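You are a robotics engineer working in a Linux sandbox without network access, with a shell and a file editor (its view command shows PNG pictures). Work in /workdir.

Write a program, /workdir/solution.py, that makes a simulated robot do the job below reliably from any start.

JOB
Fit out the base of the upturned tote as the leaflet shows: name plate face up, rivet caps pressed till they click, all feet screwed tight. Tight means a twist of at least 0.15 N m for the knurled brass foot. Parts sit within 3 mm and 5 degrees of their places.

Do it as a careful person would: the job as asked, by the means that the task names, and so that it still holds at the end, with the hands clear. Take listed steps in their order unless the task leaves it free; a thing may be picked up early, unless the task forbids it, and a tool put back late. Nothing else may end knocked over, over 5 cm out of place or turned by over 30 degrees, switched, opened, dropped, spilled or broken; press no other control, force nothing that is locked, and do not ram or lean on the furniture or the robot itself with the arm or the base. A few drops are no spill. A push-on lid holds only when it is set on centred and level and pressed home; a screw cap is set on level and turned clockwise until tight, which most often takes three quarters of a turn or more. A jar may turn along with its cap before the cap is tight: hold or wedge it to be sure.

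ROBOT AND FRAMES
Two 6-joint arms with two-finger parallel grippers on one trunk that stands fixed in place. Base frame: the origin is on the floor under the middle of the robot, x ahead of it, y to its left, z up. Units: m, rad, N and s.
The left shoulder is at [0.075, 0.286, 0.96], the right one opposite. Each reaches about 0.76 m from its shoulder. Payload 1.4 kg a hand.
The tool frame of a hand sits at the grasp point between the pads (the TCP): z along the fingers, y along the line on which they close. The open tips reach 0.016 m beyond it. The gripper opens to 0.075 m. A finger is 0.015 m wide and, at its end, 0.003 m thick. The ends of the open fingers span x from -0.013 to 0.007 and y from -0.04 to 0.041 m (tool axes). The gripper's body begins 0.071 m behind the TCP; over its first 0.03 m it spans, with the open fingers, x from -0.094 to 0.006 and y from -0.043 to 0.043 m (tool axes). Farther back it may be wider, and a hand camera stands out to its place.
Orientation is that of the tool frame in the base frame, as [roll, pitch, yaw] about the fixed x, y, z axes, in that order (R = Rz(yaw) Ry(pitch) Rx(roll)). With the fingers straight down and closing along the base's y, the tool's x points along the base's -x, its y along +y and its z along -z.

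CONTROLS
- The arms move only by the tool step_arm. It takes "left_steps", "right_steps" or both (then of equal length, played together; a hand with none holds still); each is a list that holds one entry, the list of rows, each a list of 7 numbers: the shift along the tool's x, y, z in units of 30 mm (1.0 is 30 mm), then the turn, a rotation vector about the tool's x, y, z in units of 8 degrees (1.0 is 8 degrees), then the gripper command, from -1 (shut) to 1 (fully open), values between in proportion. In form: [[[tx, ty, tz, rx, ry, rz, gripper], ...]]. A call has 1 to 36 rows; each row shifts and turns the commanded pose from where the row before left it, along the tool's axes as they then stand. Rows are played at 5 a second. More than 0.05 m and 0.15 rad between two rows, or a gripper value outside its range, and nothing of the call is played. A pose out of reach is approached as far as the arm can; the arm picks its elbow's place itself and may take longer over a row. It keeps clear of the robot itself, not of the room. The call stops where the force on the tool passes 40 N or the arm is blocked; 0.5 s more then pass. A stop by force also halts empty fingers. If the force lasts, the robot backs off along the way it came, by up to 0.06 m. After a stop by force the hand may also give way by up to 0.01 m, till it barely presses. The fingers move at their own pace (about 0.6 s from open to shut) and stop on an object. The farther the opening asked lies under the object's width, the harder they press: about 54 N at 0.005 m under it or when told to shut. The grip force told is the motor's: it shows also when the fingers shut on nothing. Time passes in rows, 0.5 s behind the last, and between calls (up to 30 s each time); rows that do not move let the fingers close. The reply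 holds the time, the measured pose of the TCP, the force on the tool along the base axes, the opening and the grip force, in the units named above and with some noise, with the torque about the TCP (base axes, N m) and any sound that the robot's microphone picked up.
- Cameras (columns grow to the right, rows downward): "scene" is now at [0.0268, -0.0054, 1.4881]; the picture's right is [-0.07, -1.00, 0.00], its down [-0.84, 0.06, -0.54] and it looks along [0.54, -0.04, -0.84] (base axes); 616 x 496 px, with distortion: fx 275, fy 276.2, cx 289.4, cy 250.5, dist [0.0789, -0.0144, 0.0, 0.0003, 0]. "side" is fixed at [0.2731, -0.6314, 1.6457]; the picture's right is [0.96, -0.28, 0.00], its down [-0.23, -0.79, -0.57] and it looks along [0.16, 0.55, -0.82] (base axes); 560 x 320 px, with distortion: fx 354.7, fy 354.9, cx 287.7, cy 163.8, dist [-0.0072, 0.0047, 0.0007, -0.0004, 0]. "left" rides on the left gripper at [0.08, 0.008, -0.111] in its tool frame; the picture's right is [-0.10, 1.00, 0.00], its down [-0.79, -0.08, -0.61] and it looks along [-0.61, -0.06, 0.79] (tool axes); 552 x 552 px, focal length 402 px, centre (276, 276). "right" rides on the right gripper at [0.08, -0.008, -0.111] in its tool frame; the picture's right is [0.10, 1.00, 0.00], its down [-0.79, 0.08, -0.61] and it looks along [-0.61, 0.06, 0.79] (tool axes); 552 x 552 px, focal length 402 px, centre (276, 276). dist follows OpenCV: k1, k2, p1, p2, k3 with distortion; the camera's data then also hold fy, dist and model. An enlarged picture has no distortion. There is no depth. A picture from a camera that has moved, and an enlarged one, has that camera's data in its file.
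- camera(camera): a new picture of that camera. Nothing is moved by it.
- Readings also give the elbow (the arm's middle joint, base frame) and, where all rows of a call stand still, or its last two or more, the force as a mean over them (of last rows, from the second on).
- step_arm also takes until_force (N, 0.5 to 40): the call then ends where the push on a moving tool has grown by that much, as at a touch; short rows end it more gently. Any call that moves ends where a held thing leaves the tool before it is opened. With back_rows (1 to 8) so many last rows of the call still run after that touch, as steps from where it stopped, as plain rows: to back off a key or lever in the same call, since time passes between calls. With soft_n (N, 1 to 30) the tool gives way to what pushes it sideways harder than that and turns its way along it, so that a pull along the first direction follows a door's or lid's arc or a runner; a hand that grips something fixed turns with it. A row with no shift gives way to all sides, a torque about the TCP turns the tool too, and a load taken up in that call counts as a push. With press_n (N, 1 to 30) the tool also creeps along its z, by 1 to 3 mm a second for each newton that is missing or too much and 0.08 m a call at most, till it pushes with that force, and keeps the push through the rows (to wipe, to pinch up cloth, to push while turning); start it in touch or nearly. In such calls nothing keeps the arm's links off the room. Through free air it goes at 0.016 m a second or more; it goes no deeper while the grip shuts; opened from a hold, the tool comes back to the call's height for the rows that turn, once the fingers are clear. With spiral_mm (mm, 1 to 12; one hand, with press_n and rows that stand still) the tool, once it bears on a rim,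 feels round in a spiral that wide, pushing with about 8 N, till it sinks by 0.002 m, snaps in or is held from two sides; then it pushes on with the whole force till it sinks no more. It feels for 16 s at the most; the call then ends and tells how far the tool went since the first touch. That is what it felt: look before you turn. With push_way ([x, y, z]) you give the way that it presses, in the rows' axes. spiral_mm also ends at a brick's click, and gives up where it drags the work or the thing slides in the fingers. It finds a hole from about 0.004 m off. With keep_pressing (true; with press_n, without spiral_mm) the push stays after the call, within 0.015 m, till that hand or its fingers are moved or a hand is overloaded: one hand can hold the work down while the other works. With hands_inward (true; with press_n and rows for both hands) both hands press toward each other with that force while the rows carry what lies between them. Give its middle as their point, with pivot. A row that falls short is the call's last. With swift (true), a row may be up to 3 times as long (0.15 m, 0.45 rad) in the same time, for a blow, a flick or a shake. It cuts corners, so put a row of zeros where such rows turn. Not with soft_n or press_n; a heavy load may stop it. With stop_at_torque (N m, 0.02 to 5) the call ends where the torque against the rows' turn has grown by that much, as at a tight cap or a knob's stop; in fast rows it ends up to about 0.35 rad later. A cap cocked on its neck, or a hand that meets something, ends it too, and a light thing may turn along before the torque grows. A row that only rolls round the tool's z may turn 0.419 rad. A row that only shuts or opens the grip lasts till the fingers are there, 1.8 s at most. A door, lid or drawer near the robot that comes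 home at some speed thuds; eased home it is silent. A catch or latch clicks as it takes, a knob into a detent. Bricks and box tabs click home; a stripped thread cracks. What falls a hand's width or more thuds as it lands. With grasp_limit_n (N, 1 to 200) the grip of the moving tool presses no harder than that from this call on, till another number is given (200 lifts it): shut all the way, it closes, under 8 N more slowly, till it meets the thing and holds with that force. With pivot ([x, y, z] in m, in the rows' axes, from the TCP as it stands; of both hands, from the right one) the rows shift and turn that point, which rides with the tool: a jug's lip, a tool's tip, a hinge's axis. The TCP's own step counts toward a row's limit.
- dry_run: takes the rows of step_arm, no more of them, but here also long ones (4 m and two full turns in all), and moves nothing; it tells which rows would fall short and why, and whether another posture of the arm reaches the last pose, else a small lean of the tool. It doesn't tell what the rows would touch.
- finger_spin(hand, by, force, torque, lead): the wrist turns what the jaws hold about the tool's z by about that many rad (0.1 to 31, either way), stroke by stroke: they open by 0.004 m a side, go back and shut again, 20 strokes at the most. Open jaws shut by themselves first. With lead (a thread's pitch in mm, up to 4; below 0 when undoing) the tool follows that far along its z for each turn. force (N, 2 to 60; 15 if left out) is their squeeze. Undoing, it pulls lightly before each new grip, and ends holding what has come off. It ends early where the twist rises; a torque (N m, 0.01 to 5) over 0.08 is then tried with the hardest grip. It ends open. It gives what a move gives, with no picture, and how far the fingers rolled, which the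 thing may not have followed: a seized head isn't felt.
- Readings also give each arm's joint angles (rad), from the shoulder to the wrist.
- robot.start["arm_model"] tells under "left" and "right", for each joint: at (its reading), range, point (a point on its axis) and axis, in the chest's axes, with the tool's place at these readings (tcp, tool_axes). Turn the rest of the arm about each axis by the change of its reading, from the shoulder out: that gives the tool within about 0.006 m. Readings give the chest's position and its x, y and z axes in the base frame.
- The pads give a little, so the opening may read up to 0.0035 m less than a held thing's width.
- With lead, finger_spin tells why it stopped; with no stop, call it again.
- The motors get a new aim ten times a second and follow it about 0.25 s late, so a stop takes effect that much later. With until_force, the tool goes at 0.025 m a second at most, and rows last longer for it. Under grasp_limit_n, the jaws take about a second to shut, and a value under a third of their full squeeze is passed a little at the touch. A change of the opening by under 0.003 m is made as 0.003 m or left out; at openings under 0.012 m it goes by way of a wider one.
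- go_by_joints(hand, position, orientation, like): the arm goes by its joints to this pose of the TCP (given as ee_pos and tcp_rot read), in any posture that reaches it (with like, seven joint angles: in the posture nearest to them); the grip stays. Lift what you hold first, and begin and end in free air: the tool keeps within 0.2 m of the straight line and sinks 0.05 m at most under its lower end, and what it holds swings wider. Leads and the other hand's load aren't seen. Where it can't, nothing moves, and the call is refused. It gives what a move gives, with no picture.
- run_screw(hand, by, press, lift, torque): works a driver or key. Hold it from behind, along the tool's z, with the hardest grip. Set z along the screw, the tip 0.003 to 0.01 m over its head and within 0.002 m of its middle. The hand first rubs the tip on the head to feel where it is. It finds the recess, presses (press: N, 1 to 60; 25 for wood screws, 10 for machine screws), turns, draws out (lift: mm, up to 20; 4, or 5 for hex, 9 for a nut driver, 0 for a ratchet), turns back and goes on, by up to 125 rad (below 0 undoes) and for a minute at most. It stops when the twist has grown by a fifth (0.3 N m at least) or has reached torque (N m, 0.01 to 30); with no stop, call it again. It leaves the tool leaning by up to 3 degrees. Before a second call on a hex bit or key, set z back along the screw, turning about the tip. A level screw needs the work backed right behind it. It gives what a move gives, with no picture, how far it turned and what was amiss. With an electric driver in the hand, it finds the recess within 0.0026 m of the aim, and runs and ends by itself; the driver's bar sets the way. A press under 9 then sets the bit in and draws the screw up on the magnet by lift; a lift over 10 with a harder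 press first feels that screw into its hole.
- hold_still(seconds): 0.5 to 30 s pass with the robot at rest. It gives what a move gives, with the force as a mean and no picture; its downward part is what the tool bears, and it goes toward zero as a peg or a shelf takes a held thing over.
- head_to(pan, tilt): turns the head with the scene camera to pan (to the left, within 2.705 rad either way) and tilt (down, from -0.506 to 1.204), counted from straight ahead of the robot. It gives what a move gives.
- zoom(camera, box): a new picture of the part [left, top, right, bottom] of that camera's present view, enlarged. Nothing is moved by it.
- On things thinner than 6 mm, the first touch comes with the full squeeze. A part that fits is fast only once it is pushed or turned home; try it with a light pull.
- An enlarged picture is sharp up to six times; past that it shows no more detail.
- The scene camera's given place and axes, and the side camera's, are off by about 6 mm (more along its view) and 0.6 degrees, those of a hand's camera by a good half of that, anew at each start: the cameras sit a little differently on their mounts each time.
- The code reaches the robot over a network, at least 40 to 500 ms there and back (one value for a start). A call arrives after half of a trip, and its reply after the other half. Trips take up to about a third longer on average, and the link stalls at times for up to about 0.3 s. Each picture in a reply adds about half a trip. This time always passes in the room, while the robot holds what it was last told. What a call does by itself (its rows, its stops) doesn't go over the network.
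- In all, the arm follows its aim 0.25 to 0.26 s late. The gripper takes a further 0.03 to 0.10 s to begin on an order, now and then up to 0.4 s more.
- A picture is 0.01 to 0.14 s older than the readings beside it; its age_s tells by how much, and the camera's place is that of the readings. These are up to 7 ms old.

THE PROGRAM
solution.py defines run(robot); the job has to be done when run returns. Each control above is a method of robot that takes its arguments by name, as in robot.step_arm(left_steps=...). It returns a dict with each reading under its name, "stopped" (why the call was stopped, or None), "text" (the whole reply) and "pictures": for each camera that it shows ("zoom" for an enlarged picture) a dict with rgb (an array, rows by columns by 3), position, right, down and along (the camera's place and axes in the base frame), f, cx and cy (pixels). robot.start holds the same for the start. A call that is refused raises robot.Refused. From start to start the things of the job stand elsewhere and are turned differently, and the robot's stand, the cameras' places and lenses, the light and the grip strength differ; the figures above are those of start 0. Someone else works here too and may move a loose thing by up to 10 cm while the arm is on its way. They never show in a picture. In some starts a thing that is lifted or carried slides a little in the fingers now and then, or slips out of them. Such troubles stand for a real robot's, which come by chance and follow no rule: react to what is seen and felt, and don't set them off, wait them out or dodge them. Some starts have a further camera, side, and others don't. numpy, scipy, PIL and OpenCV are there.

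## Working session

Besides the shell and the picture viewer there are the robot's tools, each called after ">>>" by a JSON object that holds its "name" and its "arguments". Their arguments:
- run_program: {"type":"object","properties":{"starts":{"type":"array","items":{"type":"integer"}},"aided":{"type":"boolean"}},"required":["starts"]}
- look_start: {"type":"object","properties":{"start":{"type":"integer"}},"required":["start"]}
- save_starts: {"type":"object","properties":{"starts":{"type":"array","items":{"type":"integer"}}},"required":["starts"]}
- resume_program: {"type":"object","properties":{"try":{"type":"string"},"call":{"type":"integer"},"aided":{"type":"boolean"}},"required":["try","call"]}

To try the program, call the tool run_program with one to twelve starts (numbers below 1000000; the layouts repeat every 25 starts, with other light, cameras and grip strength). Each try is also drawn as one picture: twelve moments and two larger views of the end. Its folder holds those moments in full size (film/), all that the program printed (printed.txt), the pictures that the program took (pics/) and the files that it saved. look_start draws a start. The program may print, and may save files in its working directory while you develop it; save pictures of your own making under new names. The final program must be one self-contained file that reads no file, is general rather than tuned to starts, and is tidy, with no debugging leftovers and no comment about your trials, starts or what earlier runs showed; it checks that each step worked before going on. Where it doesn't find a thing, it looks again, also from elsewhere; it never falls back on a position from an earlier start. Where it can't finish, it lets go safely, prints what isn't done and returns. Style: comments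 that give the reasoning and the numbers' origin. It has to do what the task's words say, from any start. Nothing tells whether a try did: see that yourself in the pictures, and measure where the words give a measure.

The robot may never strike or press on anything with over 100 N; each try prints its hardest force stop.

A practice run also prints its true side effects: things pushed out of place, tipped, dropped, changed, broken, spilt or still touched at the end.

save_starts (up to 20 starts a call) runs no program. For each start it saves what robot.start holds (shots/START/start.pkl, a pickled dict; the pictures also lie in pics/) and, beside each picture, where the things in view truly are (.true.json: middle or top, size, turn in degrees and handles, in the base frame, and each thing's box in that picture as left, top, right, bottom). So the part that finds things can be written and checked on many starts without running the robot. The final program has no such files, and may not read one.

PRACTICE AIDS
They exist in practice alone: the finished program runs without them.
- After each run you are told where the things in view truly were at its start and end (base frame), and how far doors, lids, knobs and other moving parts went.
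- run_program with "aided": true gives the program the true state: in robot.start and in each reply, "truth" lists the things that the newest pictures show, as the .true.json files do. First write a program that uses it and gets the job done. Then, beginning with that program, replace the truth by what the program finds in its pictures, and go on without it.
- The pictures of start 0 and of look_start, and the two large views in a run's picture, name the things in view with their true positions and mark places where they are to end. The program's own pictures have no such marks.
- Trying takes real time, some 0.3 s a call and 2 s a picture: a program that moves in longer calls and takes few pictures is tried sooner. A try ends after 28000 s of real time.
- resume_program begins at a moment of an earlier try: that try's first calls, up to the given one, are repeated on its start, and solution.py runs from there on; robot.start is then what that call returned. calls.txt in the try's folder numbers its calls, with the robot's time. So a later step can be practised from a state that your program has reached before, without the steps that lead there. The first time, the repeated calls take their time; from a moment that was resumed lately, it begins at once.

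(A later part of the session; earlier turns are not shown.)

```bash
cd /workdir; ls; ls src tools tmp; wc -l src/*.py; cat src/a_geom.py src/b_dims.py
```

```text
__pycache__
lib.py
pics
runs
shots
solution.py
src
start0
tmp
tools
src:
a_geom.py
b_dims.py
c_view.py
d_arm.py

tmp:
006_start10.pkl
006_start6.pkl
006_start7.pkl
a.png
b.png
ba.py
c.png
cal.py
cal2.py
cal3.py
cal_10.pkl
cal_6.pkl
cal_7.pkl
core.py
hand.py
st1.py
vis0.py
ws.py

tools:
build.py
mont.py
tab.py
   77 src/a_geom.py
   21 src/b_dims.py
  153 src/c_view.py
  198 src/d_arm.py
  449 total
import functools
import itertools

import cv2
import numpy as np
from scipy.optimize import least_squares
from scipy.spatial.transform import Rotation

HANDS = ("left", "right")
UP = np.array([0.0, 0.0, 1.0])
rad = np.radians


def vec(*values):
    return np.array(values, float)


def norm(v):
    return float(np.linalg.norm(v))


def unit(v):
    return np.asarray(v, float) / np.linalg.norm(v)


def rot(rotvec):
    return cv2.Rodrigues(np.asarray(rotvec, float))[0]


def rot_z(angle):
    return rot([0.0, 0.0, angle])


def rotvec(R):
    return Rotation.from_matrix(R).as_rotvec()


def frame(R=None, p=(0.0, 0.0, 0.0)):
    T = np.eye(4)
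    if R is not None:
        T[:3, :3] = R
    T[:3, 3] = p
    return T


def flat(x, y, z, yaw):
    """A level frame."""
    return frame(rot_z(yaw), (x, y, z))


def inv(T):
    return frame(T[:3, :3].T, -T[:3, :3].T @ T[:3, 3])


def apply(T, points):
    return np.asarray(points, float) @ T[:3, :3].T + T[:3, 3]


def nudge(x):
    """The small motion of a 6-vector: shift, then rotation vector."""
    return frame(rot(x[3:6]), x[:3])


def unnudge(T):
    return np.r_[T[:3, 3], rotvec(T[:3, :3])]


def shifted(T, by):
    return frame(T[:3, :3], T[:3, 3] + by)


def heading(T):
    return float(np.arctan2(T[1, 0], T[0, 0]))


def wrap(angle, period=2 * np.pi):
    return (angle + period / 2) % period - period / 2


# ---------------------------------------------------------------------------------------------------------------
# Sizes of the bench, the kit and the hand (m), measured in enlarged pictures. Where things stand is always looked up.
# ---------------------------------------------------------------------------------------------------------------
TABLE_Z = 0.740
BOARD_Z = 0.749
REST_Z = 0.757                      # top of the slats on which the plate and the runners wait
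TOTE_Z = 0.8745                     # leather face of the tote; the tote's frame lies in its middle, x along its length
BOARD_HALF = vec(0.370, 0.150)
TOTE_HALF = vec(0.120, 0.060)
PLINTH_HALF = vec(0.135, 0.078)     # the wooden plate under the tote
STITCH_HALF = vec(0.1142, 0.0545)   # the white seam round the leather face
STUDS = [vec(x, y, 0.0) for x in (0.086, -0.086) for y in (0.037, -0.037)]
POSTS = [vec(x, 0.0, 0.0) for x in (0.031, -0.031)]
STUD_HEIGHT, POST_HEIGHT = 0.0125, 0.0085

JAW_OPEN = 0.075
TIP_Z = 0.016                       # the fingers end this far beyond the TCP
TIP_CORNER = vec(0.005, 0.0016, TIP_Z)  # corner of a fingertip nearest to the camera; y counts from the pad's face
DOWN = np.diag([-1.0, 1.0, -1.0])   # fingers down, camera on the robot's side
```

```bash
cd /workdir; cat src/c_view.py src/d_arm.py
```

```text
# ---------------------------------------------------------------------------------------------------------------
# Pictures
# ---------------------------------------------------------------------------------------------------------------
class View:
    """One picture, its camera, and colour maps that shadows hardly change.

    blue   = log(B/R): about -0.9 on leather, -0.55 on wood, 0 on grey things, +0.35 on the board.
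    yellow = log(G/R) - 0.42 blue: near 0 on all of those and 0.1 to 0.25 on brass.
    """

    def __init__(self, picture):
        self.rgb = np.asarray(picture["rgb"])
        axes = np.array([picture["right"], picture["down"], picture["along"]], float).T
        self.told = frame(Rotation.from_matrix(axes).as_matrix(), picture["position"])
        self.T = self.told              # replaced by the calibrated pose where there is one
        self.f = float(picture["f"])
        self.focal = vec(self.f, picture.get("fy", self.f))
        self.centre = vec(picture["cx"], picture["cy"]) - 0.5
        self.dist = np.array(picture.get("dist", np.zeros(5)), float)
        smooth = np.log(cv2.GaussianBlur(self.rgb.astype(np.float32) + 4, (0, 0), 0.7))
        self.light = smooth.mean(2)
        self.blue = smooth[..., 2] - smooth[..., 0]
        self.yellow = smooth[..., 1] - smooth[..., 0] - 0.42 * self.blue

    def pixels(self, X):
        """Pixels of points in the camera's frame."""
        n = X[..., :2] / np.maximum(X[..., 2:], 1e-3)
        if self.dist.any():
            k1, k2, _, _, k3 = self.dist
            r2 = np.minimum((n ** 2).sum(-1, keepdims=True), 3.0)
            n = n * (1 + r2 * (k1 + r2 * (k2 + r2 * k3)))
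        return n * self.focal + self.centre

    def project(self, points):
        return self.pixels(apply(inv(self.T), points))

    def rays(self, uv):
        """Directions through pixels, in the camera's frame, scaled to z = 1."""
        n = (np.asarray(uv, float) - self.centre) / self.focal
        if self.dist.any():
            n = cv2.undistortPoints(n.reshape(-1, 1, 2), np.eye(3), self.dist).reshape(n.shape)
        return np.concatenate([n, np.ones_like(n[..., :1])], -1)

    def on_level(self, uv, z):
        """Where the rays through pixels meet the height z."""
        d = self.rays(uv) @ self.T[:3, :3].T
        return self.T[:3, 3] + d * (z - self.T[2, 3]) / np.minimum(d[..., 2:], -1e-3)

    def sample(self, image, uv):
        """Values of a map at a grid of pixels; NaN outside the picture."""
        uv = uv.astype(np.float32)
        return cv2.remap(image, uv[..., 0], uv[..., 1], cv2.INTER_LINEAR,
                         borderMode=cv2.BORDER_CONSTANT, borderValue=(np.nan,) * 4)


# Middle, direction, outward normal and half length of each side of the seam.
SEAM_SIDES = ([(vec(0, s * STITCH_HALF[1], 0), vec(1, 0, 0), vec(0, s, 0), STITCH_HALF[0]) for s in (1, -1)]
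              + [(vec(s * STITCH_HALF[0], 0, 0), vec(0, 1, 0), vec(s, 0, 0), STITCH_HALF[1]) for s in (1, -1)])


def seam_marks(view, C, reach, slant):
    """Points on the tote's seam as rows (side, x/z, y/z). C is the tote's supposed pose in the camera.

    The strip round each side is laid flat and searched, within reach (m) and slant (rad), for a pale ridge that has
    leather on both flanks. That rules out the leaflet's print and the second seam on the tote's wall.
    """
    marks = []
    step = 0.0002 if reach < 0.006 else 0.0005
    for side, (middle, along, out, half) in enumerate(SEAM_SIDES):
        t = np.arange(-half + 0.004, half - 0.004, 0.001)
        d = np.arange(-1, 1, step / (reach + half * slant + 0.005)) * (reach + half * slant + 0.005)
        uv = view.pixels(apply(C, middle + t[:, None, None] * along + d[None, :, None] * out))
        blue = cv2.blur(view.sample(view.blue, uv), (1, 5))
        near, far = round(0.0024 / step), round(0.0036 / step)
        flanks = np.array([np.roll(blue, k, 1) for k in (near, -near, far, -far)])
        with np.errstate(invalid="ignore"):
            ok = (flanks.max(0) < -0.5) & (np.ptp(flanks, axis=0) < 0.17) & (np.abs(view.sample(view.yellow, uv)) < 0.13)
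        ok[:, :far] = ok[:, -far:] = False
        ridge = np.where(ok, np.clip(blue - flanks.max(0) - 0.03, 0, 0.25), 0).astype(np.float32)
        best = (1.2, None, None)        # about 10 mm of clear seam
        for s in np.arange(-slant, slant + 1e-9, step / half):
            shear = np.float32([[1, s * 0.001 / step, s * t[0] / step], [0, 1, 0]])
            score = cv2.warpAffine(ridge, shear, ridge.shape[::-1], flags=cv2.INTER_LINEAR | cv2.WARP_INVERSE_MAP)
            score = score.sum(0) * (np.abs(d) <= reach)
            if score.max() > best[0]:
                best = (score.max(), s, d[score.argmax()])
        if best[1] is None:
            continue
        off = np.abs(d[None] - best[2] - best[1] * t[:, None])
        whole = (ok | (off > 0.0006)).all(1, keepdims=True)
        level = np.take_along_axis(flanks[:2].mean(0), off.argmin(1)[:, None], 1)
        weight = np.nan_to_num(np.where(whole & (off < 0.0016), np.clip(blue - level - 0.03, 0, None), 0))
        for i in range(0, len(t), 6):
            w = weight[i:i + 6]
            if (w.max(1) > 0.04).sum() >= 4:
                X = apply(C, middle + (along * (w.sum(1) @ t[i:i + 6]) + out * (w.sum(0) @ d)) / w.sum())
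                marks.append((side, X[0] / X[2], X[1] / X[2]))
    return np.array(marks).reshape(-1, 3)


def seam_errors(marks, C, f):
    """Pixel distances of the marks from the seam of a tote at C."""
    lines = np.array([np.cross(apply(C, middle), C[:3, :3] @ along) for middle, along, _, _ in SEAM_SIDES])
    lines = (lines / np.linalg.norm(lines[:, :2], axis=1)[:, None])[marks[:, 0].astype(int)]
    return ((lines[:, :2] * marks[:, 1:]).sum(1) + lines[:, 2]) * f


def fit_seam(view, C, rough):
    """The tote's pose in the camera and the information matrix of that pose, or None. C is the guess."""
    stages = [(0.030, 0.2)] * rough + [(0.008, 0.05), (0.002, 0.01)]
    doubt = vec(0.012, 0.012, 0.012, 0.06, 0.06, 0.06) if rough else vec(0.004, 0.004, 0.002, 0.005, 0.005, 0.02)
    x = np.zeros(6)
    for reach, slant in stages:
        marks = seam_marks(view, C @ nudge(x), reach, slant)
        if len(marks) < 8:
            return None
        x = least_squares(lambda x: np.r_[seam_errors(marks, C @ nudge(x), view.f) / 0.2, x / doubt], x,
                          x_scale=doubt, loss="soft_l1", f_scale=2, max_nfev=30).x
    C = C @ nudge(x)
    marks = marks[np.abs(seam_errors(marks, C, view.f)) < 0.6]
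    seen = np.bincount(marks[:, 0].astype(int), minlength=4) >= 3
    marks = marks[seen[marks[:, 0].astype(int)]]
    if seen.sum() < 2:
        return None
    errors = seam_errors(marks, C, view.f)
    J = np.array([seam_errors(marks, nudge(d * 1e-6) @ C, view.f) - errors for d in np.eye(6)]).T / 1e-6
    return C, J.T @ J / 0.2 ** 2, seen


def fingertips(view, M, width):
    """Rays to the corners of both fingertips, or None unless both stand out against leather. M: tool in the camera."""
    rays = []
    for side in (-1, 1):
        u, v = view.pixels(apply(M, TIP_CORNER * (1, side, 1) + (0, side * width / 2, 0))).round().astype(int)
        patch = view.rgb[v - 24:v + 32, u - 28:u + 28, 0].astype(np.float32)
        patch = cv2.resize(cv2.GaussianBlur(patch, (0, 0), 0.5), None, fx=8, fy=8, interpolation=cv2.INTER_CUBIC)
        grey = cv2.resize(view.blue[v - 24:v + 32, u - 28:u + 28], None, fx=8, fy=8) > -0.35
        dark = patch < 1.35 * np.percentile(patch[grey], 25) + 5 if grey.any() else grey
        _, labels = cv2.connectedComponents(cv2.morphologyEx((grey & dark).astype(np.uint8), cv2.MORPH_OPEN, np.ones((9, 9))))
        if not labels[-1].any():
            return None
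        rows, columns = np.nonzero(labels == np.bincount(labels[-1][labels[-1] > 0]).argmax())
        top, middle = rows.min(), int(columns[rows < rows.min() + 16].mean())
        if top < 56 or not 56 < middle < patch.shape[1] - 56 or grey[top - 56:top - 20, middle - 56:middle + 56].any():
            return None
        # The edge lies halfway between the brightness of the finger and that of the leather just beyond it.
        window = patch[top - 32:top + 48, middle - 48:middle + 48]
        rows, columns = np.nonzero(window < (np.median(window[:8]) + np.percentile(window, 5)) / 2)
        tip = vec(middle - 48 + columns[rows < rows.min() + 16].mean() + 0.5, top - 32 + rows.min()) / 8 - 0.5
        rays.append(view.rays(tip + (u - 28, v - 24)))
    return np.array(rays)


# ---------------------------------------------------------------------------------------------------------------
# Arms: kinematics, and calibration against the tote
# ---------------------------------------------------------------------------------------------------------------
JOINTS = [0, 1, 3, 4, 5, 6]         # the third of the seven readings is a dummy


def adjoint(T):
    """Carries a small motion (shift, turn) from the frame of T into the frame that T is given in."""
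    R, p = T[:3, :3], T[:3, 3]
    return np.block([[R, np.cross(p, R.T).T], [np.zeros((3, 3)), R]])


class Arm:
    """One arm. "Read" poses and angles are those of the motors; "true" ones have the calibrated error added.

    The error has 16 terms: six joint offsets, the sag per N m of the three pitch joints, the play of the first joint,
    and six for how the camera sits on the hand.
    """
    PRIOR = np.r_[np.zeros(6), rad([0.03, 0.2, 0.3, -0.12]), np.zeros(6)]
    SPREAD = np.r_[rad([1.0, 1.0, 2.5, 2.5, 2.5, 3.0]), rad([0.08, 0.3, 0.4, 0.04]), 0.004, 0.004, 0.008, rad([0.3] * 3)]

    def __init__(self, start, hand):
        model = start["arm_model"][hand]
        chest = frame(np.array(start["chest axes"], float).T, start["chest position"])
        self.hand = hand
        self.at = np.array(model["at"])[JOINTS]
        self.limits = np.array(model["range"])[JOINTS].T
        self.limits[0, 2] = 0.2         # a nearly straight elbow moves wildly for small steps of the hand
        self.points = apply(chest, np.array(model["point"])[JOINTS])
        self.axes = np.array([unit(chest[:3, :3] @ a) for a in np.array(model["axis"])[JOINTS]])
        self.tool_at = chest @ frame(Rotation.from_matrix(np.array(model["tool_axes"]).T).as_matrix(), model["tcp"])
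        self.base = self.points[0]
        self.error = self.PRIOR.copy()
        self.way = 0.0                  # the way the first joint last turned, which takes up its play
        self.q = None
        self.note(start)
        self.aim = self.read            # where the hand would rest if nothing held it
        self.jaw = self.width if start[hand + "_grasp_force"] < 5 else 0.0
        self.mount = None

    def note(self, reply):
        q = np.array(reply[self.hand + "_joint angles"])[JOINTS]
        if self.q is not None:
            self.way = float(np.clip(self.way + (q[0] - self.q[0]) / abs(self.PRIOR[9]), -1, 1))
        self.q = q
        self.read = frame(Rotation.from_euler("xyz", reply[self.hand + "_tcp_rot"]).as_matrix(), reply[self.hand + "_ee_pos"])
        self.width = reply[self.hand + "_width"]
        self.squeeze = reply[self.hand + "_grasp_force"]
        self.force = np.array(reply.get(self.hand + "_mean force", reply[self.hand + "_wrist_force"]), float)
        self.torque = np.array(reply[self.hand + "_torque"], float)

    def chain(self, q):
        """The tool's pose, and a point and the axis of each joint."""
        R, p = np.eye(3), np.zeros(3)
        points, axes = np.empty((6, 3)), np.empty((6, 3))
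        for i in range(6):
            points[i], axes[i] = R @ self.points[i] + p, R @ self.axes[i]
            R = R @ rot(self.axes[i] * (q[i] - self.at[i]))
            p = points[i] - R @ self.points[i]
        return frame(R, p) @ self.tool_at, points, axes

    def error_map(self, q, way):
        """The matrix that turns the first ten error terms into errors of the joint angles."""
        tool, points, axes = self.chain(q)
        masses = [(1.2, (points[1] + points[2]) / 2), (1.0, (points[2] + points[3]) / 2),
                  (1.5, apply(tool, (-0.044, 0, -0.14)))]      # rough; the sag terms take up the scale
        B = np.eye(6, 10)
        for j in (1, 2, 3):
            moment = sum(m * (c - points[j]) for m, c in masses[j - 1:]) * 9.81
            B[j, 5 + j] = moment[0] * axes[j, 1] - moment[1] * axes[j, 0]
        B[0, 9] = way
        return B

    def true_angles(self, q, way=0.0):
        return q + self.error_map(q, way) @ self.error[:10]

    def true_pose(self, q, way=0.0):
        return self.chain(self.true_angles(q, way))[0]

    @property
    def correction(self):
        """Takes read poses near the present one to true poses."""
        return self.true_pose(self.q, self.way) @ inv(self.chain(self.q)[0])

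    @property
    def tool(self):
        return self.correction @ self.read

    @property
    def camera_in_tool(self):
        return self.mount @ nudge(self.error[10:])

    def solve(self, T, seed=None, margin=0.04):
        """Read joint angles that put the tool truly at T, or None if they lie within margin of a joint's end."""
        if seed is None:
            azimuth = np.arctan2(*(T[:3, 3] - 0.2 * T[:3, 2] - self.base)[1::-1])
            seed = vec(azimuth * self.axes[0, 2], 0.6, 1.4, 1.0, np.pi / 2, 0.0)
            tool, _, axes = self.chain(seed)
            own_x = tool[:3, :3].T @ T[:3, 0]
            seed[5] = np.clip(np.arctan2(own_x[1], own_x[0]) * (axes[5] @ tool[:3, 2]), -2, 2)
        q = np.array(seed, float)
        low, high = self.limits[0] + margin, self.limits[1] - margin
        last = np.inf
        for i in range(30):
            if i < 8:
                offset = self.true_angles(q) - q
            tool, points, axes = self.chain(q + offset)
            miss = np.r_[T[:3, 3] - tool[:3, 3], 0.3 * cv2.Rodrigues(T[:3, :3] @ tool[:3, :3].T)[0].ravel()]
            if norm(miss) < 3e-5:
                return q
            if i > 4 and norm(miss) > 0.93 * last:
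                return None
            last = norm(miss)
            J = np.vstack([np.cross(axes, tool[:3, 3] - points).T, 0.3 * axes.T])
            step = np.linalg.solve(J.T @ J + 1e-6 * np.eye(6), J.T @ miss)
            q = np.clip(q + step * min(1.0, 0.5 / np.abs(step).max()), low, high)
        return None


class Calibration:
    """Fits both arms' errors, the scene camera's error and the tote's place to all views of the seam and the fingers.

    The tote is level and its height known, so each view gives the camera's whole pose against it. A view is trusted to
    0.4 mm and 0.1 degrees at best, which is what the error terms leave unexplained.
    """
    SCENE_SPREAD = np.r_[0.005, 0.005, 0.012, rad([0.5] * 3)]
    UNEXPLAINED = np.diag(np.r_[[0.0004] * 3, rad([0.1] * 3)] ** 2)

    def __init__(self, arms):
        self.arms = arms
        self.scene = np.zeros(6)
        self.places = []                # (x, y, yaw) of the tote: a new entry each time it has been moved
        self.guesses = []
        self.views = []
        self.tips = []

    @property
    def tote(self):
        x, y, yaw = self.places[-1]
        return flat(x, y, TOTE_Z, yaw)

    def new_place(self, T):
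        self.places.append(vec(T[0, 3], T[1, 3], heading(T)))
        self.guesses.append(self.places[-1].copy())

    def add_view(self, view, C, information):
        weight = np.linalg.cholesky(np.linalg.inv(np.linalg.inv(information + np.eye(6)) + self.UNEXPLAINED)).T
        self.views.append((view.stance, view.told, len(self.places) - 1, inv(C), weight))

    def camera(self, stance, told):
        """The true pose of a camera, from where it is told to be and its arm's stance (None for the scene camera)."""
        if stance is None:
            return told @ nudge(self.scene)
        arm, B, q, read_back = stance
        return arm.chain(q + B @ arm.error[:10])[0] @ read_back @ told @ nudge(arm.error[10:])

    def update(self, rounds=3):
        column = {hand: 16 * i for i, hand in enumerate(HANDS)}
        prior = np.concatenate([Arm.PRIOR, Arm.PRIOR, np.zeros(6)] + self.guesses)
        spread = np.concatenate([Arm.SPREAD, Arm.SPREAD, self.SCENE_SPREAD] + [vec(0.02, 0.02, 0.1)] * len(self.places))
        z = np.concatenate([self.arms[hand].error for hand in HANDS] + [self.scene] + self.places)
        for _ in range(rounds):
            rows, misses = [np.diag(1 / spread)], [(z - prior) / spread]
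            for stance, told, place, C_back, weight in self.views:
                back = inv(self.camera(stance, told))
                into_camera = adjoint(back)
                x, y, yaw = self.places[place]
                J = np.zeros((6, len(z)))
                J[:, 38 + 3 * place:41 + 3 * place] = into_camera @ np.array(
                    [[1, 0, 0, 0, 0, 0], [0, 1, 0, 0, 0, 0], [y, -x, 0, 0, 0, 1]], float).T
                if stance is None:
                    J[:, 32:38] = -np.eye(6)
                else:
                    arm, B, q, _ = stance
                    _, points, axes = arm.chain(q + B @ arm.error[:10])
                    k = column[arm.hand]
                    J[:, k:k + 10] = -into_camera @ np.vstack([np.cross(points, axes).T, axes.T]) @ B
                    J[:, k + 10:k + 16] = -np.eye(6)
                miss = weight @ unnudge(back @ flat(x, y, TOTE_Z, yaw) @ C_back)
                trust = 1 / np.sqrt(1 + miss @ miss / 25)       # a view that fits badly counts for little
                rows.append(trust * weight @ J)
                misses.append(trust * miss)
            for arm, width, rays in self.tips:
                for side, ray in zip((-1, 1), rays):
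                    X = apply(inv(arm.camera_in_tool), TIP_CORNER * (1, side, 1) + (0, side * width / 2, 0))
                    across = np.c_[np.eye(2), -ray[:2]] / 0.00015
                    J = np.zeros((2, len(z)))
                    J[:, column[arm.hand] + 10:column[arm.hand] + 16] = across @ np.c_[-np.eye(3), np.cross(X, np.eye(3)).T]
                    trust = 1 / np.sqrt(1 + norm(across @ X) ** 2 / 25)
                    rows.append(trust * J)
                    misses.append(trust * across @ X)
            z -= np.linalg.lstsq(np.vstack(rows), np.concatenate(misses), rcond=None)[0]
            for hand in HANDS:
                self.arms[hand].error = z[column[hand]:column[hand] + 16].copy()
            self.scene = z[32:38].copy()
            self.places = list(z[38:].reshape(-1, 3).copy())
```

```bash
cd /workdir; cat lib.py tools/build.py tools/mont.py tools/tab.py tmp/cal2.py
```

```text
import numpy as np, cv2, pickle, time
from scipy.spatial.transform import Rotation as Rot
from scipy.optimize import least_squares
np.set_printoptions(precision=4,suppress=True,linewidth=160)
A=np.array
JI=[0,1,3,4,5,6]
def rv(v): return cv2.Rodrigues(np.asarray(v,float))[0]
def rlog(R): return Rot.from_matrix(R).as_rotvec()
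def Rz(a): return rv([0,0,a])
def unit(v): v=np.asarray(v,float); return v/np.linalg.norm(v)
DOWN=np.diag([-1.,1,-1])
class Kin:
    def __init__(s,start,h):
        m=start['arm_model'][h]
        C=A(start['chest axes']).T; c=A(start['chest position'])
        s.at=A(m['at'])[JI]; s.rng=A(m['range'])[JI]
        s.pt=A(m['point'])[JI]@C.T+c; s.ax=A([unit(a) for a in A(m['axis'])[JI]@C.T])
        s.p0=C@A(m['tcp'])+c; s.R0=Rot.from_matrix(C@A(m['tool_axes']).T).as_matrix()
        s.base=s.pt[0]
    def chain(s,q):
        R=np.eye(3);t=np.zeros(3);P=[];X=[]
        for i in range(6):
            P.append(R@s.pt[i]+t);X.append(R@s.ax[i])
            r=rv(s.ax[i]*(q[i]-s.at[i]))
            t=t+R@(s.pt[i]-r@s.pt[i]);R=R@r
        return R@s.p0+t,R@s.R0,A(P),A(X)
    def fk(s,q): return s.chain(q)[:2]
    def jac(s,q):
        p,R,P,X=s.chain(q)
        return p,R,np.vstack([np.cross(X,p-P).T,X.T])
    def ik(s,p,R,q0=None,margin=0.03,it=60):
        if q0 is None:
            az=np.arctan2(p[1]-s.base[1],p[0]-s.base[0]); sg=s.ax[0][2]
            q0=A([az*sg,0.6,1.4,1.0,1.57,0.])
            p1,R1=s.fk(q0); d=rlog(R1.T@R)[2]
            q0[5]=np.clip(d*np.dot(s.chain(q0)[3][5],R1[:,2]),-2,2)
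        q=A(q0,float);lo=s.rng[:,0]+margin;hi=s.rng[:,1]-margin; lo[2]=max(lo[2],0.25)
        W=A([1,1,1,.3,.3,.3])
        for k in range(it):
            pp,RR,J=s.jac(q); e=np.r_[p-pp,rlog(R@RR.T)]*W
            if np.linalg.norm(e)<2e-5: break
            J=J*W[:,None]
            dq=np.linalg.solve(J.T@J+1e-5*np.eye(6),J.T@e)
            dq*=min(1,0.4/np.abs(dq).max())
            q=np.clip(q+dq,lo,hi)
        pp,RR=s.fk(q); e=np.r_[p-pp,rlog(R@RR.T)]*W
        return q,np.linalg.norm(e)

class Cam:
    def __init__(s,pic):
        s.rgb=pic.get('rgb'); s.p=A(pic['position'],float)
        s.R=Rot.from_matrix(A([pic['right'],pic['down'],pic['along']],float).T).as_matrix()
        s.K=A([[pic['f'],0,pic['cx']],[0,pic.get('fy',pic['f']),pic['cy']],[0,0,1.]]); s.dist=A(pic.get('dist',[0]*5),float); s.f=pic['f']
    def proj(s,P):
        X=(np.atleast_2d(P)-s.p)@s.R
        return cv2.projectPoints(X,np.zeros(3),np.zeros(3),s.K,s.dist)[0][:,0]-0.5
    def ray(s,uv):
        n=cv2.undistortPoints(np.atleast_2d(A(uv,float))[:,None]+0.5,s.K,s.dist)[:,0]
        return np.c_[n,np.ones(len(n))]@s.R.T
    def hit(s,uv,z):
        d=s.ray(uv); return s.p+d*((z-s.p[2])/d[:,2])[:,None]

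def gcmd(w): return float(np.clip(w/0.075*2-1,-1,1))
class Bot:
    def __init__(s,robot):
        s.r=robot; s.last=dict(robot.start); s.grip={h:gcmd(robot.start[h+'_width']) if robot.start[h+'_grasp_force']<5 else -1 for h in('left','right')}
        st=robot.start if 'arm_model' in robot.start else pickle.load(open('/workdir/shots/0/start.pkl','rb'))
        s.kin={h:Kin(st,h) for h in('left','right')}; s.log=[]; s.truth=robot.start.get('truth')
    def take(s,r):
        s.last.update({k:v for k,v in r.items() if k!='pictures'}); s.reply=r; return r
    def pose(s,h): return A(s.last[h+'_ee_pos']),Rot.from_euler('xyz',s.last[h+'_tcp_rot']).as_matrix()
    def q(s,h): return A(s.last[h+'_joint angles'])[JI]
    def step(s,h,rows,**k):
        r=s.take(s.r.step_arm(**{h+'_steps':[[[float(x) for x in w] for w in rows]]},**k))
        return r
    def extra(s):
        return [l for l in s.reply['text'].split('\n') if not any(l.startswith(x) for x in('time','left_','right_','chest','head','left joints','right joints','hardest','stops so'))]
    def say(s,h,tag=''):
        l=s.last; print(tag,l['time'],l[h+'_ee_pos'],l[h+'_tcp_rot'],'F',l[h+'_wrist_force'],'T',l[h+'_torque'],'w',l[h+'_width'],l[h+'_grasp_force'],s.extra())
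    def rows(s,R0,dp,R1,g,step=0.03,turn=0.13):
        w=rlog(R0.T@R1); n=max(1,int(np.ceil(max(np.linalg.norm(dp)/step,np.linalg.norm(w)/turn))))
        return [[*((R0@rv(w*i/n)).T@dp/n/0.03),*(w/n/np.radians(8)),g] for i in range(n)]
    def go(s,h,p=None,R=None,w=None,step=0.03,tol=None,**k):
        if w is not None: s.grip[h]=gcmd(w)
        for it in range(4 if tol else 1):
            p0,R0=s.pose(h)
            if p is None: p=p0
            if R is None: R=R0
            if it and np.linalg.norm(p-p0)<tol: break
            rows=s.rows(R0,A(p)-p0,R,s.grip[h],step)
            for i in range(0,len(rows),36):
                r=s.step(h,rows[i:i+36],**k)
                if r['stopped']: print('stopped',r['stopped']); return r
        return r
    def shift(s,h,d,step=0.03,**k):
        p0,R0=s.pose(h); return s.step(h,s.rows(R0,A(d,float),R0,s.grip[h],step),**k)
    def jaw(s,h,w,**k):
        s.grip[h]=gcmd(w); return s.step(h,[[0]*6+[s.grip[h]]]*2,**k)
    def shot(s,c,box=None,tag=''):
        r=s.r.camera(camera=c) if box is None else s.r.zoom(camera=c,box=[int(b) for b in box])
        pic=r['pictures'][c if box is None else 'zoom']
        s.log.append(dict(cam=c,box=box,tag=tag,pic=pic,state=dict(s.last),truth=r.get('truth')))
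        if r.get('truth'): s.truth=r['truth']
        return Cam(pic)
    def save(s): pickle.dump(s.log,open('log.pkl','wb'))
    def down(s,h,p,yaw=None,lean=0,roll=0):
        b=s.kin[h].base; az=np.arctan2(p[1]-b[1],p[0]-b[0])
        if yaw is None: yaw=az+roll
        return rv(A([np.sin(az),-np.cos(az),0])*lean)@Rz(yaw)@DOWN
import glob,sys
src=''.join(open(f).read() for f in sorted(glob.glob('/workdir/src/*.py')))
open('/workdir/tmp/core.py','w').write(src)
if len(sys.argv)>1:
    src+='\n\n'+''.join(open(f).read() for f in sys.argv[1:])
open('/workdir/solution.py','w').write(src)
import sys, cv2, numpy as np
def mont(out, files, cols=3, w=None):
    ims=[cv2.imread(f) if isinstance(f,str) else f for f in files]
    ims=[i for i in ims if i is not None]
    if w: ims=[cv2.resize(i,(w,int(i.shape[0]*w/i.shape[1])),interpolation=cv2.INTER_AREA if w<i.shape[1] else cv2.INTER_CUBIC) for i in ims]
    H=max(i.shape[0] for i in ims);W=max(i.shape[1] for i in ims)
    rows=(len(ims)+cols-1)//cols
    M=np.zeros((rows*H,cols*W,3),np.uint8)
    for k,i in enumerate(ims):
        M[k//cols*H:k//cols*H+i.shape[0],k%cols*W:k%cols*W+i.shape[1]]=i
        if isinstance(files[k],str):
            cv2.putText(M,'/'.join(files[k].replace('/pics','').split('/')[-2:])[-28:],(k%cols*W+3,k//cols*H+14),0,0.45,(0,255,255),1)
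    cv2.imwrite(out,M)
if __name__=='__main__':
    mont(sys.argv[1],sys.argv[4:],int(sys.argv[2]),int(sys.argv[3]) or None)
import json,glob,sys,pickle
for s in sys.argv[1:]:
    seen={}
    for f in glob.glob(f'shots/{s}/pics/*.true.json'):
        for t in json.load(open(f))['things']:
            seen[(t['name'],tuple(t['centre']))]=t
    d=pickle.load(open(f'shots/{s}/start.pkl','rb'))
    print('==',s,list(d['pictures']),d['left_ee_pos'],d['right_ee_pos'],d['head pan, tilt'],d['chest position'], d['pictures']['scene']['position'], d['pictures']['scene']['f'], d['pictures']['left']['f'],d['pictures']['left']['rgb'].shape)
    print('   '+' | '.join(f"{k[0].split()[-1]} {k[1][0]:.3f},{k[1][1]:.3f},{k[1][2]:.3f} y{t['yaw']:.0f}"+(f" T{t['tilt']}" if t['tilt'] else '') for k,t in sorted(seen.items())))
    print('   sizes', {k[0].split()[-1]:t['size'] for k,t in seen.items()} if s in '01' else '')
import sys,pickle,time; sys.path.insert(0,'/workdir/tmp'); sys.path.insert(0,'/workdir/tools')
from core import *
np.set_printoptions(precision=2,suppress=True,linewidth=200)
for run in ['10','6','7']:
    st=pickle.load(open(f'shots/{run}/start.pkl','rb'))
    arms={h:Arm(st,h) for h in HANDS}; cal=Calibration(arms)
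    L=pickle.load(open(f'runs/006_start{run}/log.pkl','rb'))
    t=[t for l in L for t in (l['truth'] or []) if 'bag' in t['name']][0]; T=flat(*t['centre'][:2],TOTE_Z,rad(t['yaw'])); cal.new_place(T)
    n=0; t0=time.time(); pred=[]
    for l in L:
        if l['tag'] not in('cal','small','tote'): continue
        v=View(l['pic']); v.stance=None
        if l['cam']!='scene':
            a=arms[l['cam']]; a.note(l['state'])
            if a.mount is None: a.mount=inv(a.read)@v.told
            v.stance=(a,a.error_map(a.q,a.way),a.q,inv(a.chain(a.q)[0]))
            r=fingertips(v,inv(a.camera_in_tool),a.width)
            if r is not None: cal.tips.append((a,a.width,r))
        v.T=cal.camera(v.stance,v.told); C0=inv(v.T)@cal.tote
        r=fit_seam(v,C0,sum(1 for w in cal.views if w[0] and v.stance and w[0][0] is v.stance[0])<4)
        if r is None: n+=1; continue
        if r[2].sum()>=3: e=unnudge(r[0]@inv(C0)); pred.append(norm(e[:3]+np.cross(e[3:],[0,0,.137]))*1000)
        cal.add_view(v,*r[:2]); cal.update()
    print(run,'fail',n,'tips',[sum(1 for t in cal.tips if t[0].hand==h) for h in HANDS],'time',time.time()-t0,'place',cal.places[-1]*[1000,1000,57.3],t['centre'],t['yaw']); print(np.array(pred).round(1))
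    for h in HANDS:
        a=arms[h]; print(h,np.degrees(a.error[:10]),a.error[10:13]*1000,np.degrees(a.error[13:]))
        E=[]
        for aa,w,rays in cal.tips:
            if aa is a: E.append(np.concatenate([(lambda X:X[:2]-r[:2]*X[2])(apply(inv(a.camera_in_tool),TIP_CORNER*(1,s,1)+(0,s*w/2,0))) for s,r in zip((-1,1),rays)])*1000)
        if E: print('   tips',np.median(E,0),np.std(E,0),np.abs(E).max())
    print('scene',cal.scene[:3]*1000,np.degrees(cal.scene[3:]))
    cal.update(10)
    pickle.dump((arms,cal),open(f'tmp/cal_{run}.pkl','wb'))
```

View /workdir/start0/pics/000_scene.png

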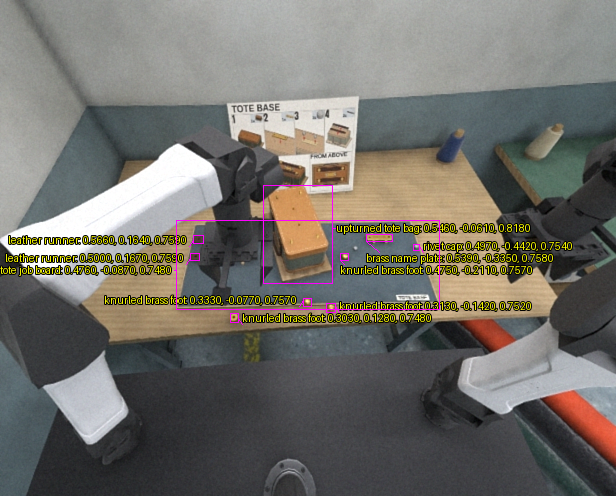

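```bash
cd /workdir; python3 tools/tab.py 0 1 2 3 4 5 6 7 8 9 10 11 | cut -c1-600; ls runs; ls runs/007_start*/ | head -30
```

```text
== 0 ['scene', 'right', 'left', 'side'] [0.2704, 0.0605, 1.0231] [0.2492, -0.479, 1.0227] [-0.075, 0.997] [-0.0002, 0.0002, 0.96] [ 0.0268 -0.0054  1.4881] 275.0 401.8 (552, 552, 3)
   plate 0.539,-0.335,0.758 y-93 | foot 0.303,0.128,0.748 y-172 T180 | foot 0.313,-0.142,0.752 y-161 T32 | foot 0.333,-0.077,0.757 y146 | foot 0.475,-0.211,0.757 y61 | runner 0.500,0.167,0.759 y-93 | runner 0.566,0.164,0.759 y-93 | cap 0.497,-0.442,0.754 y101 | cap 0.503,-0.250,0.754 y-39 | board 0.476,-0.087,0.748 y-93 | bag 0.546,-0.061,0.818 y11
   sizes {'bag': [0.27, 0.156, 0.138], 'runner': [0.204, 0.026, 0.005], 'plate': [0.082, 0.024, 0.003], 'cap': [0.014, 0.013, 0.01], 'foot': [0.022, 0.021, 0.016], 'board': [0.74, 0.3, 0.017]}
== 1 ['scene', 'right', 'left', 'side'] [0.254, 0.4741, 1.022] [0.2699, -0.451, 1.022] [-0.031, 1.141] [-0.0, 0.0001, 0.9599] [ 0.0165 -0.002   1.4782] 240.7 401.8 (552, 552, 3)
   plate 0.515,-0.312,0.758 y-92 | foot 0.367,0.242,0.757 y178 | foot 0.418,-0.277,0.757 y162 | foot 0.585,-0.091,0.757 y-144 | foot 0.597,0.247,0.757 y71 | runner 0.473,0.190,0.759 y-92 | runner 0.539,0.188,0.759 y-92 | cap 0.475,-0.408,0.754 y-85 | bag 0.470,-0.085,0.818 y-92
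   sizes {'bag': [0.27, 0.156, 0.138], 'runner': [0.204, 0.026, 0.005], 'plate': [0.082, 0.024, 0.003], 'cap': [0.014, 0.013, 0.01], 'foot': [0.022, 0.021, 0.016]}
== 2 ['scene', 'right', 'left', 'side'] [0.3083, 0.3008, 1.0235] [0.3128, -0.2376, 1.0235] [-0.134, 1.014] [-0.0, -0.0, 0.9599] [ 0.0253 -0.0097  1.4868] 296.8 401.8 (552, 552, 3)
   plate 0.550,-0.295,0.758 y-90 | foot 0.351,0.236,0.757 y-50 | foot 0.364,-0.366,0.757 y62 | foot 0.368,-0.228,0.757 y-77 | foot 0.647,-0.082,0.748 y-162 | runner 0.487,0.205,0.759 y-90 | runner 0.553,0.205,0.759 y-90 | cap 0.484,-0.370,0.754 y-94 | cap 0.617,-0.237,0.754 y95 | board 0.475,-0.050,0.748 y-90 | bag 0.495,-0.070,0.818 y-90
   sizes 
== 3 ['scene', 'right', 'left', 'side'] [0.2587, 0.09, 1.0232] [0.2548, -0.4727, 1.0235] [0.082, 1.009] [0.0001, -0.0001, 0.96] [0.0261 0.0059 1.4873] 234.6 401.8 (552, 552, 3)
   plate 0.550,-0.245,0.758 y-90 | foot 0.369,0.101,0.757 y141 | foot 0.457,-0.320,0.757 y70 | foot 0.611,-0.103,0.757 y162 | foot 0.641,0.024,0.748 y110 | runner 0.487,0.255,0.759 y-90 | runner 0.553,0.255,0.759 y-90 | cap 0.356,-0.127,0.754 y13 | cap 0.533,-0.307,0.754 y-165 | board 0.475,0.000,0.748 y-90 | bag 0.495,-0.020,0.818 y-90
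   sizes 
== 4 ['scene', 'right', 'left', 'side'] [0.2772, 0.4403, 1.0216] [0.2868, -0.1714, 1.0234] [-0.328, 1.089] [-0.0001, -0.0, 0.96] [ 0.0169 -0.0215  1.4816] 236.8 401.8 (552, 552, 3)
   plate 0.505,-0.343,0.758 y-91 | foot 0.324,-0.345,0.757 y179 | foot 0.332,-0.286,0.757 y-16 | foot 0.581,0.131,0.757 y20 | foot 0.610,-0.049,0.748 y121 T180 | runner 0.447,0.158,0.759 y-91 | runner 0.513,0.157,0.759 y-91 | cap 0.428,-0.454,0.754 y-19 | board 0.432,-0.097,0.748 y-91 | bag 0.452,-0.117,0.818 y-91
   sizes 
== 5 ['scene', 'right', 'left', 'side'] [0.3023, 0.2984, 1.0231] [0.277, -0.2794, 1.0239] [-0.168, 1.087] [0.0001, 0.0001, 0.96] [ 0.0197 -0.0111  1.4817] 296.1 401.8 (552, 552, 3)
   plate 0.458,-0.329,0.758 y-91 | foot 0.240,-0.130,0.757 y177 | foot 0.270,-0.287,0.757 y-133 | foot 0.304,0.047,0.757 y173 | foot 0.553,0.015,0.752 y167 T31 | runner 0.407,0.172,0.759 y-91 | runner 0.473,0.171,0.759 y-91 | cap 0.314,-0.414,0.754 y-35 | cap 0.464,-0.429,0.754 y8 | board 0.389,-0.082,0.748 y-91 | bag 0.404,-0.175,0.818 y178
   sizes 
== 6 ['scene', 'right', 'left', 'side'] [0.2667, 0.0752, 1.0241] [0.3016, -0.1425, 1.0233] [-0.209, 1.082] [0.0, 0.0, 0.96] [ 0.0196 -0.014   1.4821] 226.9 401.8 (552, 552, 3)
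   plate 0.458,-0.295,0.758 y-95 | foot 0.288,-0.364,0.757 y-153 | foot 0.293,0.272,0.757 y9 | foot 0.300,0.144,0.757 y-100 | foot 0.549,-0.019,0.757 y49 | runner 0.438,0.208,0.759 y-95 | runner 0.504,0.203,0.759 y-95 | cap 0.277,-0.255,0.754 y58 | cap 0.373,-0.359,0.754 y152 | board 0.404,-0.045,0.748 y-95 | bag 0.422,-0.066,0.818 y-95
   sizes 
== 7 ['scene', 'right', 'left', 'side'] [0.2732, 0.4468, 1.0224] [0.2998, -0.147, 1.0244] [0.009, 1.201] [-0.0, -0.0, 0.9598] [1.2000e-02 6.0000e-04 1.4747e+00] 244.0 401.8 (552, 552, 3)
   plate 0.434,-0.266,0.758 y-94 | foot 0.246,0.026,0.757 y-91 | foot 0.342,-0.246,0.757 y112 | foot 0.485,-0.334,0.757 y18 | foot 0.534,0.239,0.757 y-89 | runner 0.406,0.237,0.759 y-94 | runner 0.472,0.233,0.759 y-94 | cap 0.378,-0.265,0.754 y1 | cap 0.400,-0.202,0.754 y-107 | board 0.377,-0.016,0.748 y-94 | bag 0.431,-0.071,0.818 y-169
   sizes 
== 8 ['scene', 'right', 'left', 'side'] [0.3051, 0.2998, 1.0234] [0.3199, -0.2669, 1.0243] [-0.269, 1.072] [-0.0002, -0.0001, 0.9598] [ 0.0194 -0.018   1.4828] 225.5 401.8 (552, 552, 3)
   plate 0.557,-0.357,0.758 y-90 | foot 0.361,0.099,0.757 y2 | foot 0.380,-0.396,0.757 y153 | foot 0.383,0.217,0.757 y-112 | foot 0.615,-0.399,0.757 y111 | runner 0.495,0.144,0.759 y-90 | runner 0.561,0.143,0.759 y-90 | cap 0.361,-0.446,0.754 y-35 | cap 0.483,-0.420,0.754 y-152 | board 0.482,-0.111,0.748 y-90 | bag 0.556,-0.138,0.818 y-32
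   sizes 
== 9 ['scene', 'right', 'left', 'side'] [0.2714, 0.4489, 1.0207] [0.2994, -0.1469, 1.0236] [-0.23, 1.105] [0.0001, -0.0001, 0.96] [ 0.0177 -0.0149  1.4806] 279.3 401.8 (552, 552, 3)
   plate 0.490,-0.338,0.758 y-93 | foot 0.392,0.253,0.757 y6 | foot 0.418,-0.272,0.757 y76 | foot 0.561,-0.229,0.757 y84 | foot 0.590,-0.010,0.752 y126 T36 | runner 0.450,0.164,0.759 y-93 | runner 0.516,0.161,0.759 y-93 | cap 0.444,-0.376,0.754 y124 | cap 0.598,-0.101,0.745 y158 T180 | board 0.426,-0.090,0.748 y-93 | bag 0.445,-0.111,0.818 y-93
   sizes 
== 10 ['scene', 'right', 'left', 'side'] [0.2532, 0.103, 1.0235] [0.2961, -0.1526, 1.023] [0.005, 1.131] [-0.0, 0.0001, 0.9602] [1.7500e-02 3.0000e-04 1.4789e+00] 256.6 401.8 (552, 552, 3)
   plate 0.450,-0.295,0.758 y-90 | foot 0.266,-0.193,0.757 y160 | foot 0.340,0.283,0.757 y45 | foot 0.520,0.035,0.757 y148 | foot 0.544,-0.090,0.748 y-11 | runner 0.387,0.205,0.759 y-90 | runner 0.453,0.205,0.759 y-90 | cap 0.203,-0.222,0.745 y79 T180 | cap 0.467,-0.387,0.754 y170 | board 0.375,-0.050,0.748 y-90 | leaflet 0.696,-0.063,0.873 y-93 | bag 0.395,-0.070,0.818 y-90
   sizes 
== 11 ['scene', 'right', 'left', 'side'] [0.3061, 0.3009, 1.023] [0.2132, -0.5061, 1.0236] [-0.342, 0.972] [0.0, -0.0002, 0.96] [ 0.0243 -0.0251  1.4899] 255.2 401.8 (552, 552, 3)
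   plate 0.562,-0.371,0.758 y-89 | foot 0.391,0.111,0.757 y-94 | foot 0.411,0.187,0.757 y78 | foot 0.463,-0.473,0.757 y132 | foot 0.600,-0.374,0.757 y-2 | runner 0.492,0.127,0.759 y-89 | runner 0.558,0.128,0.759 y-89 | cap 0.309,-0.366,0.745 y-145 | cap 0.549,-0.478,0.754 y-2 | bag 0.510,-0.168,0.818 y82
   sizes 
001_start0
003_start0
004_start5
005_start5
006_start10
006_start6
006_start7
007_start10
007_start6
007_start7
runs/007_start10/:
calls.txt
film
film.png
log.pkl
pics
printed.txt
solution.py

runs/007_start6/:
calls.txt
film
film.png
log.pkl
pics
printed.txt
solution.py

runs/007_start7/:
calls.txt
film
film.png
log.pkl
pics
printed.txt
solution.py
```

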